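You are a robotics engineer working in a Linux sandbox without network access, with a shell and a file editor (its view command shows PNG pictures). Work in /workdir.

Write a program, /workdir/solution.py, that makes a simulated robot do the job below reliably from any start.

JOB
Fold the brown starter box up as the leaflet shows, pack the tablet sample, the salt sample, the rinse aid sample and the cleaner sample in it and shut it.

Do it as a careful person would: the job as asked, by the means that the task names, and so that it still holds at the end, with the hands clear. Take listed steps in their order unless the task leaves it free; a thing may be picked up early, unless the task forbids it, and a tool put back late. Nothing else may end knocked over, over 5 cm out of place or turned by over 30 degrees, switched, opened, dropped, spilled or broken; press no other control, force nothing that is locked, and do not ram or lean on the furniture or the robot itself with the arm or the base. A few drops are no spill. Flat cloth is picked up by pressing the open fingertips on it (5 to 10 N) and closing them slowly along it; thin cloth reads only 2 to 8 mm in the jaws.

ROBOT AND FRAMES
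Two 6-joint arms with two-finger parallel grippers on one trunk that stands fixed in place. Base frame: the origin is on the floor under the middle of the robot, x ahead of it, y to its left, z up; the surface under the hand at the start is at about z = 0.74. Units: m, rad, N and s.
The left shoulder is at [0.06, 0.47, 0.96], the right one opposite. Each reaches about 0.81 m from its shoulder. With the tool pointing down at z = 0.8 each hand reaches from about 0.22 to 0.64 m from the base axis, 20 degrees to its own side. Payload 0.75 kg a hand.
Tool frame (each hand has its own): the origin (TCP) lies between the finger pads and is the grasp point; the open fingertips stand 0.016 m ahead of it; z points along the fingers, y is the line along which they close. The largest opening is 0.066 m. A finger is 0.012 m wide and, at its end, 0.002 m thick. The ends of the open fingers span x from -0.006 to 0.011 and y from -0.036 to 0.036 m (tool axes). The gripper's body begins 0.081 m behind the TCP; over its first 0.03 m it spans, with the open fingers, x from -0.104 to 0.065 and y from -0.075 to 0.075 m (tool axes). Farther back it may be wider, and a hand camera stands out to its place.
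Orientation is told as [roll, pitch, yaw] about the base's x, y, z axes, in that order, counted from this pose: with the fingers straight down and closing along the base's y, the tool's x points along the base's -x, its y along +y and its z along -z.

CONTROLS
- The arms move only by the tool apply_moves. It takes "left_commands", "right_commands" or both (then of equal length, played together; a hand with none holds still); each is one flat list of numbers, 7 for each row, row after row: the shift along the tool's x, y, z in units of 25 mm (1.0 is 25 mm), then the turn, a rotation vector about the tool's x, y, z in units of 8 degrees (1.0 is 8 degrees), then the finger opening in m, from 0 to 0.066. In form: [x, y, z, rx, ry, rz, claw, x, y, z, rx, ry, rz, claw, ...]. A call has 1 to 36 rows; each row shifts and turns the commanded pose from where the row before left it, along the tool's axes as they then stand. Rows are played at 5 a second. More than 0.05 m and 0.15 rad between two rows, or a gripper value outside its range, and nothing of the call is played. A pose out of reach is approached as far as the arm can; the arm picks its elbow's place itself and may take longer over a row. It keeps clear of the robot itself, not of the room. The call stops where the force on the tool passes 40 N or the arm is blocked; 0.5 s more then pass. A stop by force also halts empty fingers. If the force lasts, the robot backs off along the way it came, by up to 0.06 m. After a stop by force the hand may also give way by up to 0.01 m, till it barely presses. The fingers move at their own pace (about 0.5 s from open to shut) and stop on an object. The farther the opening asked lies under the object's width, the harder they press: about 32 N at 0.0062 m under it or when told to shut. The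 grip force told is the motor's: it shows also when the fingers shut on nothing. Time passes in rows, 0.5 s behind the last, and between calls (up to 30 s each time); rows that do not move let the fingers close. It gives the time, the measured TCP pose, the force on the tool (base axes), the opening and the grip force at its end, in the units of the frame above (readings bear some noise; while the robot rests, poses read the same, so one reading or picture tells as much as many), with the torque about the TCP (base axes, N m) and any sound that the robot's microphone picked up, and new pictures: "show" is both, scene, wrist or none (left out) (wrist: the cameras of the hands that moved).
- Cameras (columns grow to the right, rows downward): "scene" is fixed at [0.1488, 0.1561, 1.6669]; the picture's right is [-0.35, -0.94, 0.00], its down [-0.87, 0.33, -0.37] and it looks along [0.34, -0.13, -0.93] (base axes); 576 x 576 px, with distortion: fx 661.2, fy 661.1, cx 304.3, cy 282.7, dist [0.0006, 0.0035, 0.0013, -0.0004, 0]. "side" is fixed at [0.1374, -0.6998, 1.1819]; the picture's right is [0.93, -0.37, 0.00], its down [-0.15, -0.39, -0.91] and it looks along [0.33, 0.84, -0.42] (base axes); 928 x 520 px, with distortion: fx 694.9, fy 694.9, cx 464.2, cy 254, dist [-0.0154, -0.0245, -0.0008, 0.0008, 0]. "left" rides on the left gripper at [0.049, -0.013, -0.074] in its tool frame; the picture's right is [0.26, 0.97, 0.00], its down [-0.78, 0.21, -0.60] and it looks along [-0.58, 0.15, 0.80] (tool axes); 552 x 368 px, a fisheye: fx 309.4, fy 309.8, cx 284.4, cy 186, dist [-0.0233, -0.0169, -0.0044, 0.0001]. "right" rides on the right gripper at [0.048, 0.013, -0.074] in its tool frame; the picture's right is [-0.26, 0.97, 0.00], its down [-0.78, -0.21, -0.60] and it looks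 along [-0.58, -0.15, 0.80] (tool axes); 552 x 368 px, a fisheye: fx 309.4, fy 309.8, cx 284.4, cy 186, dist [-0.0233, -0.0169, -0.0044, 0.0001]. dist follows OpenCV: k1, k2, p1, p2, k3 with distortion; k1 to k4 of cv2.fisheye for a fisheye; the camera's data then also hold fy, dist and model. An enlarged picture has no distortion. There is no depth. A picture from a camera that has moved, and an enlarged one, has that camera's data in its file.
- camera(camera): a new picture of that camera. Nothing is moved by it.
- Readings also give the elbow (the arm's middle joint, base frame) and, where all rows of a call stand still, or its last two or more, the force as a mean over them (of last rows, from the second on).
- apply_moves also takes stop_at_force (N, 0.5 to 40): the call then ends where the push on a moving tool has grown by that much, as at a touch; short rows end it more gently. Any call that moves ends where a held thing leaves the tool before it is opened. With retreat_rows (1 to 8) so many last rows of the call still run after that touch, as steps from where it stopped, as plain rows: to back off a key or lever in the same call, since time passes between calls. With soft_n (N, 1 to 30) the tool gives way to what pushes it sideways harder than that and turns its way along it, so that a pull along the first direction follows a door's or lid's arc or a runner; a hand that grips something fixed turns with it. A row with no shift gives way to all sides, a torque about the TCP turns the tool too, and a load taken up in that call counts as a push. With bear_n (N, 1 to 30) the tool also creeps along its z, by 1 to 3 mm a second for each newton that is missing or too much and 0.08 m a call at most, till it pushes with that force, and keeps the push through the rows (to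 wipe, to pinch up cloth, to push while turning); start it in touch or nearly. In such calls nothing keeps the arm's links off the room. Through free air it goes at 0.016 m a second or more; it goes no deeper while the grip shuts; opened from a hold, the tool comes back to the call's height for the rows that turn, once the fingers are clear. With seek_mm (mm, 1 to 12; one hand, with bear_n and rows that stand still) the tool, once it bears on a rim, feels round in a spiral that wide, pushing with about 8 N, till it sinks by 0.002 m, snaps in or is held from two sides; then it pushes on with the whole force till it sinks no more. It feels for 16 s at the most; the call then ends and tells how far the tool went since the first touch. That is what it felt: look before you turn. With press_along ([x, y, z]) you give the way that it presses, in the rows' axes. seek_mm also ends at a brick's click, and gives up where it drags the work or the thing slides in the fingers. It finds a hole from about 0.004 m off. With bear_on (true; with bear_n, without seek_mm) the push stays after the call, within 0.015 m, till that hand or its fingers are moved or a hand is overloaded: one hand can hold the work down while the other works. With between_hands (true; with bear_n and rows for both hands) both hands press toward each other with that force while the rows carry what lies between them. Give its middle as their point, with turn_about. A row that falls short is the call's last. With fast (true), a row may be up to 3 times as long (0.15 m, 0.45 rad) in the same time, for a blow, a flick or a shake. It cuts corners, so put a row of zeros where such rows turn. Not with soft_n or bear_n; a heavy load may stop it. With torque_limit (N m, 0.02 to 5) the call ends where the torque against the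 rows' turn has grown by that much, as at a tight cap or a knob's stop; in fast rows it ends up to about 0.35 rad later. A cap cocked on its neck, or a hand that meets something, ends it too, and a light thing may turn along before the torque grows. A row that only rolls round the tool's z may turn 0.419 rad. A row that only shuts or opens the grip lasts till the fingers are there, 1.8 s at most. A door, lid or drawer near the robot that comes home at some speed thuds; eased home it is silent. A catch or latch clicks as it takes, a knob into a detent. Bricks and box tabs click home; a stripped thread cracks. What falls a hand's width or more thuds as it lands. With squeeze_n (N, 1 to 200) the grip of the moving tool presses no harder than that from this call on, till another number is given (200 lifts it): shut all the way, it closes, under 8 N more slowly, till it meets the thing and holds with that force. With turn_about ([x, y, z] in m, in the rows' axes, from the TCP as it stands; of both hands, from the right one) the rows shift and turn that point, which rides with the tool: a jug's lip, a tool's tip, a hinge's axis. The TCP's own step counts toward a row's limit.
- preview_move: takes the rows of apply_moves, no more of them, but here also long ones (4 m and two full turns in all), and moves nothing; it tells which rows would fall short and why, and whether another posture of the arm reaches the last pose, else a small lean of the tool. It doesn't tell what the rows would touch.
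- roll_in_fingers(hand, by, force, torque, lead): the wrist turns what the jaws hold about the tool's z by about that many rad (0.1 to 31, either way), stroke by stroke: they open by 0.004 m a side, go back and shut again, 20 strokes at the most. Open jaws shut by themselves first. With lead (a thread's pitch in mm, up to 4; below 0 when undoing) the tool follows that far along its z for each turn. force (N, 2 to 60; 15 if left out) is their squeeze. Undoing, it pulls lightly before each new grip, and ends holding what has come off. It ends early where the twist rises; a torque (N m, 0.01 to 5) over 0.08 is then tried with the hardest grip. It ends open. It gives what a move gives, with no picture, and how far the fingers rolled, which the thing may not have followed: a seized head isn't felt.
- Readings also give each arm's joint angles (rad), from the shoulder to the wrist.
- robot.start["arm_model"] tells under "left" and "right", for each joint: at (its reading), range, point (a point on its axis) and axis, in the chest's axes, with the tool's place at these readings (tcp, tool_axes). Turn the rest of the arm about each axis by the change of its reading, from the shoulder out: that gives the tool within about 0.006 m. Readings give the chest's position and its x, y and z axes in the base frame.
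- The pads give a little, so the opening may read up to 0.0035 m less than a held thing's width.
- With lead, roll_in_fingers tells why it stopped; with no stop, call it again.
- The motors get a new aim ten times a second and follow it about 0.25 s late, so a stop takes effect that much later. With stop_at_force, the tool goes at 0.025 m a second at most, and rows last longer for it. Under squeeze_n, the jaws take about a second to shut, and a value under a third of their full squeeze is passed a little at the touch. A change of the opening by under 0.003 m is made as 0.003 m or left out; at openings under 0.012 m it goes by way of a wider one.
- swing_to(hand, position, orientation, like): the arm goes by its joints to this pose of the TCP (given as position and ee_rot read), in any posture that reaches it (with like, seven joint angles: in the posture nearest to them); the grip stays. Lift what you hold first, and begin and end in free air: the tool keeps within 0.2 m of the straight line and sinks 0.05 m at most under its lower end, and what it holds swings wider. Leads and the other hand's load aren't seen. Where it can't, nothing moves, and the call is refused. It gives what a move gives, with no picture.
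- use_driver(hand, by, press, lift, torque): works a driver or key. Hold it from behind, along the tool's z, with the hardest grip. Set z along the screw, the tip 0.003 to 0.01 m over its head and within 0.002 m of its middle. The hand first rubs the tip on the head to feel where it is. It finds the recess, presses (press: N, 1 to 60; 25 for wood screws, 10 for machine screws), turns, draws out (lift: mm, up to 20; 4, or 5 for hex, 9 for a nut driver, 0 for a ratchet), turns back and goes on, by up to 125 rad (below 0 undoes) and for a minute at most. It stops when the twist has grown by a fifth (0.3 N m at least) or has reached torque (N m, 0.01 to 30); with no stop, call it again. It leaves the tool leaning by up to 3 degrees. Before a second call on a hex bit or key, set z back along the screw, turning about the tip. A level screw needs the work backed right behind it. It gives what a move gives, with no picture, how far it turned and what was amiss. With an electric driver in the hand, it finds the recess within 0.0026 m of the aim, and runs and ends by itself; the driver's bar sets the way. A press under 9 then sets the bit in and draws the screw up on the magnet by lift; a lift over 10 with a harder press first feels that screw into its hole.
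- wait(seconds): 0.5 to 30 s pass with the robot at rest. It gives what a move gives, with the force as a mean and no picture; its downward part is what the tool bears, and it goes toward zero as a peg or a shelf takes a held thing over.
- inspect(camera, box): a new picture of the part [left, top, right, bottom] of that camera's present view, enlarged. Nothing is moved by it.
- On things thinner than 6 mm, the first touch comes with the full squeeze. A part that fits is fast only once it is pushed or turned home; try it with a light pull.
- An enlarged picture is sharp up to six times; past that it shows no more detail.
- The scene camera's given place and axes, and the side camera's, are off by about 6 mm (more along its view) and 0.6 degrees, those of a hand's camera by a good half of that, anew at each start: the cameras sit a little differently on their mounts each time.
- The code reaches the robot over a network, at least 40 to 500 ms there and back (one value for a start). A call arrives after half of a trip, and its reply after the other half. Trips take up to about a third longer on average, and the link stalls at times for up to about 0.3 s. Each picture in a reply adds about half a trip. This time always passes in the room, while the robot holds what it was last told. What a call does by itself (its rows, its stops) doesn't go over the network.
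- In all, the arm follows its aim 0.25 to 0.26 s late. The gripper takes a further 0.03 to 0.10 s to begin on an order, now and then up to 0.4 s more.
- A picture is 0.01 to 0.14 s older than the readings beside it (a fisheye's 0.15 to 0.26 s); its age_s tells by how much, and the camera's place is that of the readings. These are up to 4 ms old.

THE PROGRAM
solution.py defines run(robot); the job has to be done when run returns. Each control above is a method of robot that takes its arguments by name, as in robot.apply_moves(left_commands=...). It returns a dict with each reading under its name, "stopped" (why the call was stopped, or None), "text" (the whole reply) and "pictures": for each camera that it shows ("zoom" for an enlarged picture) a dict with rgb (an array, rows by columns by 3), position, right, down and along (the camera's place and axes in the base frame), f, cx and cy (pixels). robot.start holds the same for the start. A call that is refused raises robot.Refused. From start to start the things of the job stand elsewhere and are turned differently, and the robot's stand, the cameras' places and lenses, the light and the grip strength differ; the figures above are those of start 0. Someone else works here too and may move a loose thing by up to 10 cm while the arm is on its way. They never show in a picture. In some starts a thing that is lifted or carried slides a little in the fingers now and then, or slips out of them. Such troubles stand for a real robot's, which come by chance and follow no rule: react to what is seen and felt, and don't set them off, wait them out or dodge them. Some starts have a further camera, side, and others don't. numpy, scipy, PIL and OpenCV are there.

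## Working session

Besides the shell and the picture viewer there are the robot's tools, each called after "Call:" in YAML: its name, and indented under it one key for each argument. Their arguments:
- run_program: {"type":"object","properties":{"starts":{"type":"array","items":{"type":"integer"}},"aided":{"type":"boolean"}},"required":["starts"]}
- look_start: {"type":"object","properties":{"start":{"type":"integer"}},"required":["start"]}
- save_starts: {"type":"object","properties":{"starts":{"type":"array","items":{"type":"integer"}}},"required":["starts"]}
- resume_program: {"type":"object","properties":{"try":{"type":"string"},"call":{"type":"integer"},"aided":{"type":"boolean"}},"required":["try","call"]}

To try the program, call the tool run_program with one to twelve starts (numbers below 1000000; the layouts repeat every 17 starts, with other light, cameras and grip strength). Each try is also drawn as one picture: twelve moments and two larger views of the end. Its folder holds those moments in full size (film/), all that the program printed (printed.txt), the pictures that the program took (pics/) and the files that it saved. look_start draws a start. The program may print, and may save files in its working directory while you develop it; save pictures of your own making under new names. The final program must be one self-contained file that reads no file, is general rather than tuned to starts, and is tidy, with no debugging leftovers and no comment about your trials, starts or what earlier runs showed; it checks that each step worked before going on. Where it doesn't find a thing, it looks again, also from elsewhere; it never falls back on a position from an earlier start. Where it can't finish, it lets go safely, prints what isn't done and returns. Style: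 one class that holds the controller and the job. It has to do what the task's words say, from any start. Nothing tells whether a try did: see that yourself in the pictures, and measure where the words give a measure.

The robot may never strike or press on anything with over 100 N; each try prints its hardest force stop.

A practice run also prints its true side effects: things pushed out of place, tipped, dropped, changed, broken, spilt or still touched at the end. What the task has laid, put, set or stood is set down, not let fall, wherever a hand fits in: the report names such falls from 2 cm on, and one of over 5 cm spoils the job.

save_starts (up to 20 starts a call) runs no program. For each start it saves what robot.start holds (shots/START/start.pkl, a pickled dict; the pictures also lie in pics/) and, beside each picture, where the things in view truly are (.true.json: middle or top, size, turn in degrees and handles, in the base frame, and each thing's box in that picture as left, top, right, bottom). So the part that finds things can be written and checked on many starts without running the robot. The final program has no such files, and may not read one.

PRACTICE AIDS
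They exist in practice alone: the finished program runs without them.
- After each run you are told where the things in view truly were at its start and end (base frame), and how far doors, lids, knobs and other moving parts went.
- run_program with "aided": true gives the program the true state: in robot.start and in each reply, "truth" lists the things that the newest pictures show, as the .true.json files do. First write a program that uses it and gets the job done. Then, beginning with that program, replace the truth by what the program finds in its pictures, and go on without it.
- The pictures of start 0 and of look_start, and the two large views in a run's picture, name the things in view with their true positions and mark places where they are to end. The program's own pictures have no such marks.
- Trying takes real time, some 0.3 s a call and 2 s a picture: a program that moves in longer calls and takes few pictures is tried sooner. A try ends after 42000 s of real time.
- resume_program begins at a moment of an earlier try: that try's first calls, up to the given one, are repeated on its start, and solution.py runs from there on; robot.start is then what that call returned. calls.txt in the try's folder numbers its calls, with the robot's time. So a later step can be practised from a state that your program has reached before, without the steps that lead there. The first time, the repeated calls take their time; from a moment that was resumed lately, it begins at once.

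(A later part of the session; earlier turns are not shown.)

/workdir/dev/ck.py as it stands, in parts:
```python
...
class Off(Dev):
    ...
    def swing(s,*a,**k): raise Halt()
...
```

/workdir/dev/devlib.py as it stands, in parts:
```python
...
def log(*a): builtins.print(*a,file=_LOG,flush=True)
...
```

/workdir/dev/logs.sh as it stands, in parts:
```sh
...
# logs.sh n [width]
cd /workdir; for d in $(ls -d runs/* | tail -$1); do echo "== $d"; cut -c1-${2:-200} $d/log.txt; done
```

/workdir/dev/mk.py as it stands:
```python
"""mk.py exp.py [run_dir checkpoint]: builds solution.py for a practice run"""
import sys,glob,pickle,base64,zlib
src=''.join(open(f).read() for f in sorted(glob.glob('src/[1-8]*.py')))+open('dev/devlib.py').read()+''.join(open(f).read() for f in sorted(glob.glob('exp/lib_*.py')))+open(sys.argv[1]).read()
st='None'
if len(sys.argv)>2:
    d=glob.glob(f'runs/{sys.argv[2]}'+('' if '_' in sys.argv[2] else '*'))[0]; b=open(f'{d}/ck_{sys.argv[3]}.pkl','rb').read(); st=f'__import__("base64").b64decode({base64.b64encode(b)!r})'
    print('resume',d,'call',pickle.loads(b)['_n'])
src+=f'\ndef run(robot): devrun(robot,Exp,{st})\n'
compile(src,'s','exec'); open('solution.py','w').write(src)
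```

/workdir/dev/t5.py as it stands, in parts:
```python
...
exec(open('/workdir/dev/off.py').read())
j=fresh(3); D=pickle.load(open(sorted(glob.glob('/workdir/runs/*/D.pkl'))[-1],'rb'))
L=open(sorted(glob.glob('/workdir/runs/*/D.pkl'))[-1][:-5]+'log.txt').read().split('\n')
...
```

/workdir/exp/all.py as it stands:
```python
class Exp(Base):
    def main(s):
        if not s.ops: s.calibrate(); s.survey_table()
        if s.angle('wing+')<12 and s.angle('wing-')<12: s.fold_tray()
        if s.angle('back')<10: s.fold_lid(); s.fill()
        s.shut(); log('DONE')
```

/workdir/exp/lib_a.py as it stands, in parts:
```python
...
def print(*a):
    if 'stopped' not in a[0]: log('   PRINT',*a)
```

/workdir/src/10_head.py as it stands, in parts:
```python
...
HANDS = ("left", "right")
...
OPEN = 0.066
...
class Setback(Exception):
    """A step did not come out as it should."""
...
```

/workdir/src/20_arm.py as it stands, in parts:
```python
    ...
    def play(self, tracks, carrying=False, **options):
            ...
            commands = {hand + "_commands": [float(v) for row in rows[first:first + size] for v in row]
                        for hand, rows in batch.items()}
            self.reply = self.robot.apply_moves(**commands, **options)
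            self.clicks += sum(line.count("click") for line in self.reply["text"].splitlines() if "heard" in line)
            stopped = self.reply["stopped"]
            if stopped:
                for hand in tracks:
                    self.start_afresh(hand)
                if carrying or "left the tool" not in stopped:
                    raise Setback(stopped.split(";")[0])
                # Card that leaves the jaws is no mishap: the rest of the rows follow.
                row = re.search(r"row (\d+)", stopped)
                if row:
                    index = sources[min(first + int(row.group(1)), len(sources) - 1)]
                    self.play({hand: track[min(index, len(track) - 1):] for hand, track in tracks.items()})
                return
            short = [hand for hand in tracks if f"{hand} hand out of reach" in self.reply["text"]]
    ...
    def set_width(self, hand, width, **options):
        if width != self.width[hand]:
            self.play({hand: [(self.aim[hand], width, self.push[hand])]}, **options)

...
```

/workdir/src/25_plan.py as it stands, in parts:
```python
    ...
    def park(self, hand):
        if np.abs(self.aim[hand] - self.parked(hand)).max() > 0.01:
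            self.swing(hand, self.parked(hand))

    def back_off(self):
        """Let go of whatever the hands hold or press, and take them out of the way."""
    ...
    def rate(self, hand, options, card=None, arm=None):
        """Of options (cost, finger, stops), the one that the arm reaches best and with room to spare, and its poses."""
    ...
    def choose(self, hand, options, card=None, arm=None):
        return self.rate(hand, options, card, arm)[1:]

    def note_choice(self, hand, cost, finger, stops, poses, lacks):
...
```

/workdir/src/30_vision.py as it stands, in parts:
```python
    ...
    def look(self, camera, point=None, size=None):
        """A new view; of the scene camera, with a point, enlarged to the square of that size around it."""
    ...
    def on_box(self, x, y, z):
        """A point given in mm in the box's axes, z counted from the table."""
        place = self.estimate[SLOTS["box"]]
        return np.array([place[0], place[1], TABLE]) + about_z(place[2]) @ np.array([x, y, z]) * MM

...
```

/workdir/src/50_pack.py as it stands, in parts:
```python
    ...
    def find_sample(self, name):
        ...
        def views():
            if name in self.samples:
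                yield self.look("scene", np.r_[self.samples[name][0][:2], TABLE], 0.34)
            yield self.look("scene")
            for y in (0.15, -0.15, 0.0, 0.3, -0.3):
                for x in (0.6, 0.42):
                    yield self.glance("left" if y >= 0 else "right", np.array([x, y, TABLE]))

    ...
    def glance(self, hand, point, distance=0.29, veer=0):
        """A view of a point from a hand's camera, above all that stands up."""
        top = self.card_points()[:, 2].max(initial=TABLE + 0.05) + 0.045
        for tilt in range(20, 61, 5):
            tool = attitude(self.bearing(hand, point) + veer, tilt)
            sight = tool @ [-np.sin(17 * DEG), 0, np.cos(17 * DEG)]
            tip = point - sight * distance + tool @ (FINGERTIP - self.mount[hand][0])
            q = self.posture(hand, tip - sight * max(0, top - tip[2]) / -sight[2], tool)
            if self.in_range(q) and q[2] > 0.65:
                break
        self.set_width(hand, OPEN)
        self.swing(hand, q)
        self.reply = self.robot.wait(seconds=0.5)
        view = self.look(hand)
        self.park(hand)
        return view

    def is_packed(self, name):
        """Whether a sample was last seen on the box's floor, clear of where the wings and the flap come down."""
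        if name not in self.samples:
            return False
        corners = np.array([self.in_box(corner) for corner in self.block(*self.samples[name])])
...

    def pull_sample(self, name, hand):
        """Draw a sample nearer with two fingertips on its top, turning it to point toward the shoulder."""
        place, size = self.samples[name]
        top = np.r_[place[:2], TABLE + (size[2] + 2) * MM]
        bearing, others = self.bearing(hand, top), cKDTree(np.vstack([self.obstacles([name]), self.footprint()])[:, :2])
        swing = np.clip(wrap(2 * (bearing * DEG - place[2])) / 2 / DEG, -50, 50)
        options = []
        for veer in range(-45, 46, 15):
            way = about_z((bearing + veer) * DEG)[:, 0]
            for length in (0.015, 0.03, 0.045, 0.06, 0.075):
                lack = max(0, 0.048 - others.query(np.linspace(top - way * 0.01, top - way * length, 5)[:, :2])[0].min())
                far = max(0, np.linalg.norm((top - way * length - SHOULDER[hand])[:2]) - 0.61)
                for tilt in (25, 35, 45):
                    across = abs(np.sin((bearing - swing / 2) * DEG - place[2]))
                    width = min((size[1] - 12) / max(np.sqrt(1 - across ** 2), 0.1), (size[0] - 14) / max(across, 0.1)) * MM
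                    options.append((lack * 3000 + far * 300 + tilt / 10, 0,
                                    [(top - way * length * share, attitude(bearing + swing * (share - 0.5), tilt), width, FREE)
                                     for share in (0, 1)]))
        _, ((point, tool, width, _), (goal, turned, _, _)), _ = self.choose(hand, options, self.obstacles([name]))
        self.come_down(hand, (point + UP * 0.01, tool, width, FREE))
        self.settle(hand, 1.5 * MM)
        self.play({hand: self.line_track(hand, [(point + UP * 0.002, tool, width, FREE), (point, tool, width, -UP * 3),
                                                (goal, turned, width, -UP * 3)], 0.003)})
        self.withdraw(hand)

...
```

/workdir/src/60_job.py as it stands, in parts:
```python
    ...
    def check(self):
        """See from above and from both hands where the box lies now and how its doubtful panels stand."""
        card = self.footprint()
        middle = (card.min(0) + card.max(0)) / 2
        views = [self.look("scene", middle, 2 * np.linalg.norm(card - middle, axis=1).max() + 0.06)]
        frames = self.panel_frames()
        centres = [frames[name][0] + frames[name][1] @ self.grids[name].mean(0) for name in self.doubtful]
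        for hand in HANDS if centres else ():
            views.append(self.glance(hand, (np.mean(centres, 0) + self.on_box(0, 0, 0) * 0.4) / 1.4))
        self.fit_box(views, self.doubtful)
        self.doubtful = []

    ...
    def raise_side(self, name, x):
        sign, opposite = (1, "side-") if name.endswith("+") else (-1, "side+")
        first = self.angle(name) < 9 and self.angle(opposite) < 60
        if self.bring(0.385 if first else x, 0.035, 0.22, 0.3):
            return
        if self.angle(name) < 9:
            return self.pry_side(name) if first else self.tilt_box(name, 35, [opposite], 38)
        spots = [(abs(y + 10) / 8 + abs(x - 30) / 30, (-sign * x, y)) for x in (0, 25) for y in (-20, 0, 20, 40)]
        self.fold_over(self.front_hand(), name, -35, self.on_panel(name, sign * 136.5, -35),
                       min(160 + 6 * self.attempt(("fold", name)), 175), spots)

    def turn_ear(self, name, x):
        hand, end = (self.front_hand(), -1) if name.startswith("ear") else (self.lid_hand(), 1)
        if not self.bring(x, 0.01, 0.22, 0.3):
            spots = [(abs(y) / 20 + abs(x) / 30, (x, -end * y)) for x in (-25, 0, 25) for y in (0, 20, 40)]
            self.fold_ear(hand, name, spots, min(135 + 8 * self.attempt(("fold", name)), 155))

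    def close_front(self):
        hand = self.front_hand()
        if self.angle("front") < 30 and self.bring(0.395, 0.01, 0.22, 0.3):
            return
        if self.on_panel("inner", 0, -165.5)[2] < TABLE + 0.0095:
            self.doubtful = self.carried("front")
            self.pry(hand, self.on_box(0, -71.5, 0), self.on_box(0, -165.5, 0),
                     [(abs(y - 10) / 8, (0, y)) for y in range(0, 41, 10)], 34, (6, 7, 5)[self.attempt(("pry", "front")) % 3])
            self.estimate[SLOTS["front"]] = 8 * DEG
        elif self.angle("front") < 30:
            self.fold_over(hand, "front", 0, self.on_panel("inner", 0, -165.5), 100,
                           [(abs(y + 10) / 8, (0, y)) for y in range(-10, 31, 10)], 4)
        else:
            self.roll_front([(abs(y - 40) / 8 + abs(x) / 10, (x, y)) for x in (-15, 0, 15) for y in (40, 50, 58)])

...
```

View /workdir/runs/093_start3/film.png

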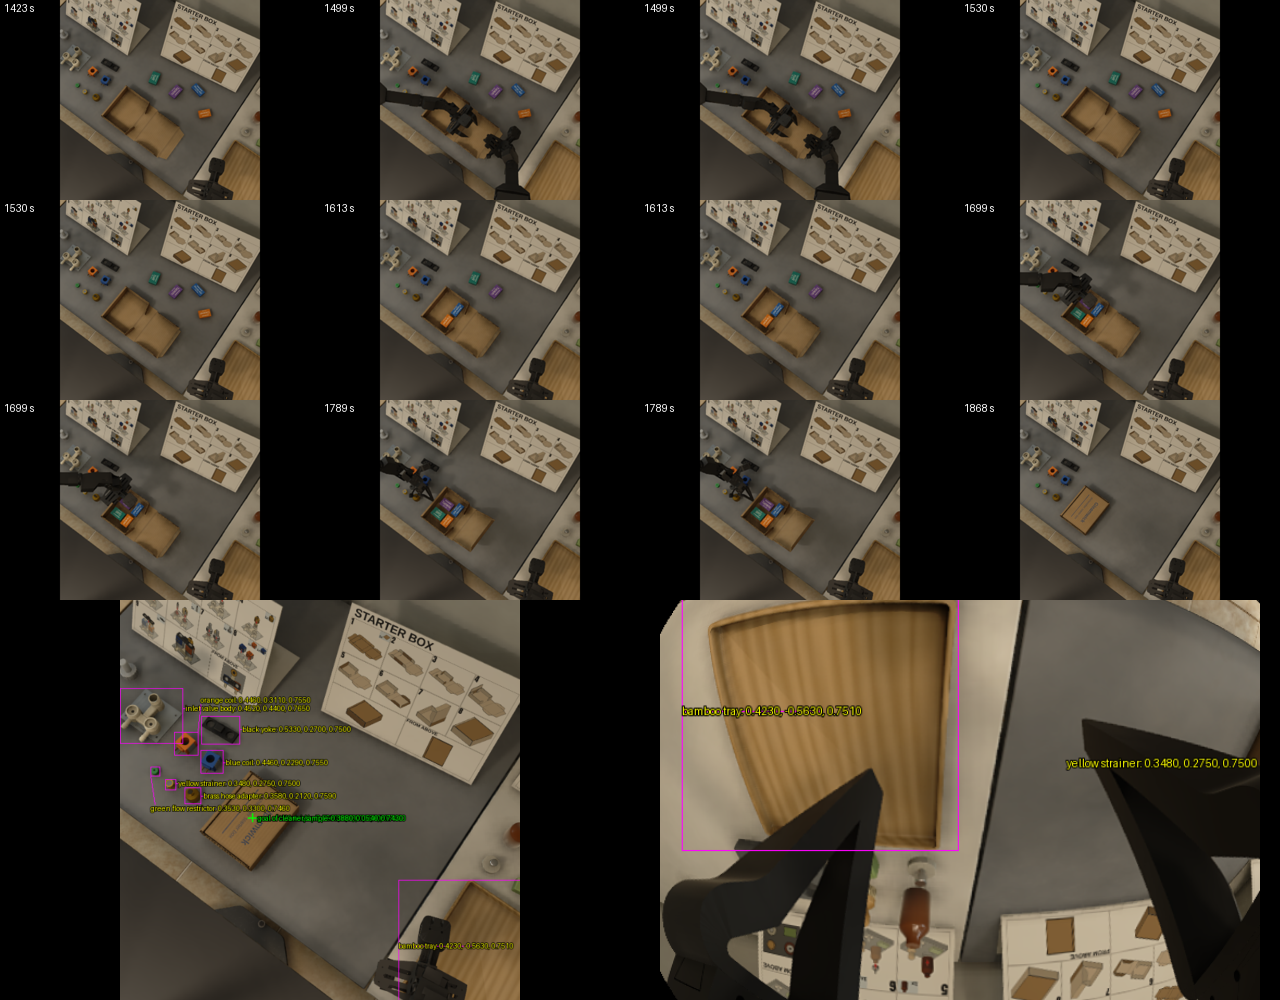

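```bash
cd /workdir && python3 - <<'E'
p='src/60_job.py'; s=open(p).read()
s=s.replace("""        for hand in HANDS if centres else ():
            views.append(self.glance(hand, (np.mean(centres, 0) + self.on_box(0, 0, 0) * 0.4) / 1.4))
""","""        for hand in HANDS if centres else ():
            views += self.glance(hand, (np.mean(centres, 0) + self.on_box(0, 0, 0) * 0.4) / 1.4)
""")
open(p,'w').write(s)
p='src/50_pack.py'; s=open(p).read()
s=s.replace("""                    yield self.glance(""","""                    yield from self.glance(""")
s=s.replace('''"""A view of a point from a hand's camera, above all that stands up."""''','''"""A view of a point from a hand's camera, above all that stands up; in a list, which is empty if it fails."""''')
s=s.replace("""        self.set_width(hand, OPEN)
        self.swing(hand, q)
        self.reply = self.robot.wait(seconds=0.5)
        view = self.look(hand)
        self.park(hand)
        return view
""","""        try:
            self.set_width(hand, OPEN)
            self.swing(hand, q)
            self.reply = self.robot.wait(seconds=0.5)
            view = self.look(hand)
            self.park(hand)
        except (Setback, self.robot.Refused):
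            self.back_off()
            return []
        return [view]
""")
open(p,'w').write(s)
p='src/25_plan.py'; s=open(p).read()
s=s.replace("""        return self.rate(hand, options, card, arm)[1:]
""","""        cost, *choice = self.rate(hand, options, card, arm)
        if cost > 160:
            raise Setback(f"the {hand} hand has no good way there")
        return choice
""")
open(p,'w').write(s)
E
cat > dev/brief.py <<'E'
"""brief.py n: one short line per run"""
import sys,glob,re
for d in sorted(glob.glob('/workdir/runs/*'))[-int(sys.argv[1]):]:
    out=[]
    for l in open(d+'/log.txt'):
        m=re.match(r'\s*(\d+) c(\d+) t(\d+) (.*?) \|(.*)=>(.*)',l)
        if m:
            op=m[4].split(); n=op[0] if op else '-'; res=m[6].split(); tgt=op[1] if len(op)>1 else ''
            short={'fold_over':'F','fold_ear':'E','tilt_box':'T','roll_front':'ROLL','drag':'d','pull_sample':'pull','pack':'P'}.get(n,n)
            if n in('fold_over','fold_ear','tilt_box'): r=tgt+''.join(x[len(tgt):] for x in res if x.startswith(tgt))
            elif n in('pack','pull_sample'): r=tgt[:3]
            elif n in('drag','cal'): r=''
            else: r=','.join(x for x in res if x[0] not in '@d' and x[0].isalpha() and not x.startswith(('ear','rear')))
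            cost=' '.join(re.findall(r'\b[lr]\d\d+(?:\[[^\]]*\])?',m[5])).replace(' ','')
            out.append(f'{m[1]}{short}:{r}'.rstrip(':')+(f'({cost})' if cost else '')+(' BACK' if 'BACKOFF' in m[5] else ''))
        elif 'STOP' in l: out.append('STOP'+('(left)' if 'left the' in l else ''))
        elif 'TEXT' in l:
            x='click' if 'click' in l else 'body' if 'body' in l else 'reach' if 'reach' in l else l.split(None,3)[3][:30].strip()
            if out[-1:]!=[x]: out.append(x)
        else: out.append(l.strip()[:110])
    print(d.split('/')[-1],' '.join(out))
E
python3 dev/brief.py 3; python3 dev/mk.py exp/all.py
```

```text
091_start3 0cal 1pry:side+7 2pry:side+14 body 3F:side+(l38[0,16,0,0]) body 4F:side+(l34[0,13,0,0]) body 5F:side+93(l30[0,12,0,0]) 6d 7T:side-16 8F:side-88 9E:ear-76 10E:rear-76 11d 12E:ear+73 13E:rear+78(r20) 14pry:top5 15pry:front14,top8,inner1 16F:front48 STOP 17ROLL:front54,top29,inner5,side-77 BACK click 18ROLL:front89,top81,inner98,side+90,side-90 19d 20T:wing+17 21F:wing+90 22d 23T:wing-17 24F:wing-103 25d STOP STOP STOP STOP views.append(self.glance(hand, (np.mean(centres, 0) + self.on_box(0, 0, 0) * 0.4) / 1.4)) ~~~~~~~~~~~^^^^^^^^^^^^^^^^^^^^^^^^^^^^^^^^^^^^^^^^^^^^^^^^^^^^^^^^^^^^^^^^ File "solution.py", line 1408, in glance self.swing(hand, q) ~~~~~~~~~~^^^^^^^^^ File "solution.py", line 336, in swing raise Setback(self.reply["stopped"].split(";")[0]) <run_path>.Setback: stopped (left hand): the force on the tool passed its limit at 48 N (the readings are from 
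092_start3 choice left cost 3 lacks [0. 0. 0. 0.] at [91. 15. 24.] z [ 0.01  0.64 -0.77] q [-50.  33. 112. -85.  26. 117. choice left cost 175 lacks [0. 0. 0. 0.] at [-91.  15.  24.] z [-0.01  0.59 -0.81] q [-36.  51.  73. -45.  43. choice right cost 5 lacks [0. 0. 0. 0.] at [ -0. 258.   4.] z [-0.13 -0.11 -0.98] q [ 39.  29. 112.  -0.  28.  [91. 19. 52.] lag [ 0. -0.  1.] x [ 0.3 -0.6  0.8] w2 F [ 0 -2 -8] q [-52  29 108 -54  26  84] [91. 27. 79.] lag [ 1. -0.  1.] x [ 0.3 -0.6  0.7] w2 F [  1  -3 -10] q [-55  27 101 -30  34  58] [ 91.  37. 105.] lag [ 1. -0.  1.] x [ 0.3 -0.6  0.7] w2 F [-5  7 -2] q [-57  28  92 -17  45  43] [ 91.  50. 130.] lag [ 1. -1.  0.] x [ 0.3 -0.6  0.7] w2 F [-5  8 -4] q [-60  31  80  -9  58  34] [ 91.  66. 152.] lag [ 1. -0.  2.] x [ 0.3 -0.5  0.8] w2 F [-6 10 -7] q [-62  36  65  -4  73  29] [ 91.  84. 173.] lag [ 1. -0.  3.] x [ 0.2 -0.5  0.9] w2 F [-8 18 -9] q [-64  46  42  -1  92  26] 25T:flap17(l175) choice right cost 0 lacks [0. 0. 0. 0.] at [  0. 292.   2.] z [-0.   -0.47 -0.88] q [ 24.  28. 122.  57.  30.  choice left cost 5 lacks [0. 0. 0. 0.] at [ -0. 160.   7.] z [-0.01  0.71 -0.71] q [-53.  59.  65. -57.  31.   [ -0. 276.   9.] lag [-5.  8. -0.] x [-0.   1.9  1.2] w30 F [  4  -1 -11] q [ 26  27 120  55  30 -20] [ -0. 269.  18.] lag [-4. -1.  4.] x [-0.2  2.3  3.6] w30 F [ -1  -1 -14] q [ 27  26 119  53  31 -16] [ -0. 256.  26.] lag [ 1. -6.  3.] x [-0.5  1.2  4.3] w31 F [ -1  -3 -13] q [ 29  26 118  50  31 -12] [ -0. 250.  26.] lag [ 1.  3. -2.] x [-0.2  1.7  3.4] w31 F [-10 -10   0] q [ 36  27 111  21  35  21] [ -0. 242.  25.] lag [ 1.  2. -2.] x [-0.2  1.7  1.9] w30 F [ -9 -10   4] q [ 36  28 109  21  35  22] [ -0. 242.  25.] lag [ 1.  2. -2.] x [-0.2  1.8  0.3] w30 F [-4 -5  6] q [ 36  28 109  21  35  22] 26F:flap62 27pull:rin(r97r16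) 28P:rin 29P:cle(l306[0,0,4,0]) 30P:tab 31pull:sal(l206[0,0,14,0]l16) 32P:sal(r315[0,0,7,0]) 33P:sal 34P:sal 35P:sal 36P:sal 37P:sal 38P:sal 39P:sal UNFINISHED
093_start3 25T:flap17 26F:flap64 27pull:rin(r16) 28P:rin 29P:cle 30P:tab 31pull:sal(l15) 32P:sal 33P:tab 34raise_back:back28,lid8,flap62,side+89(r48[0,0,0,21]) 35shut_lid:back87,lid91,flap88 DONE
```

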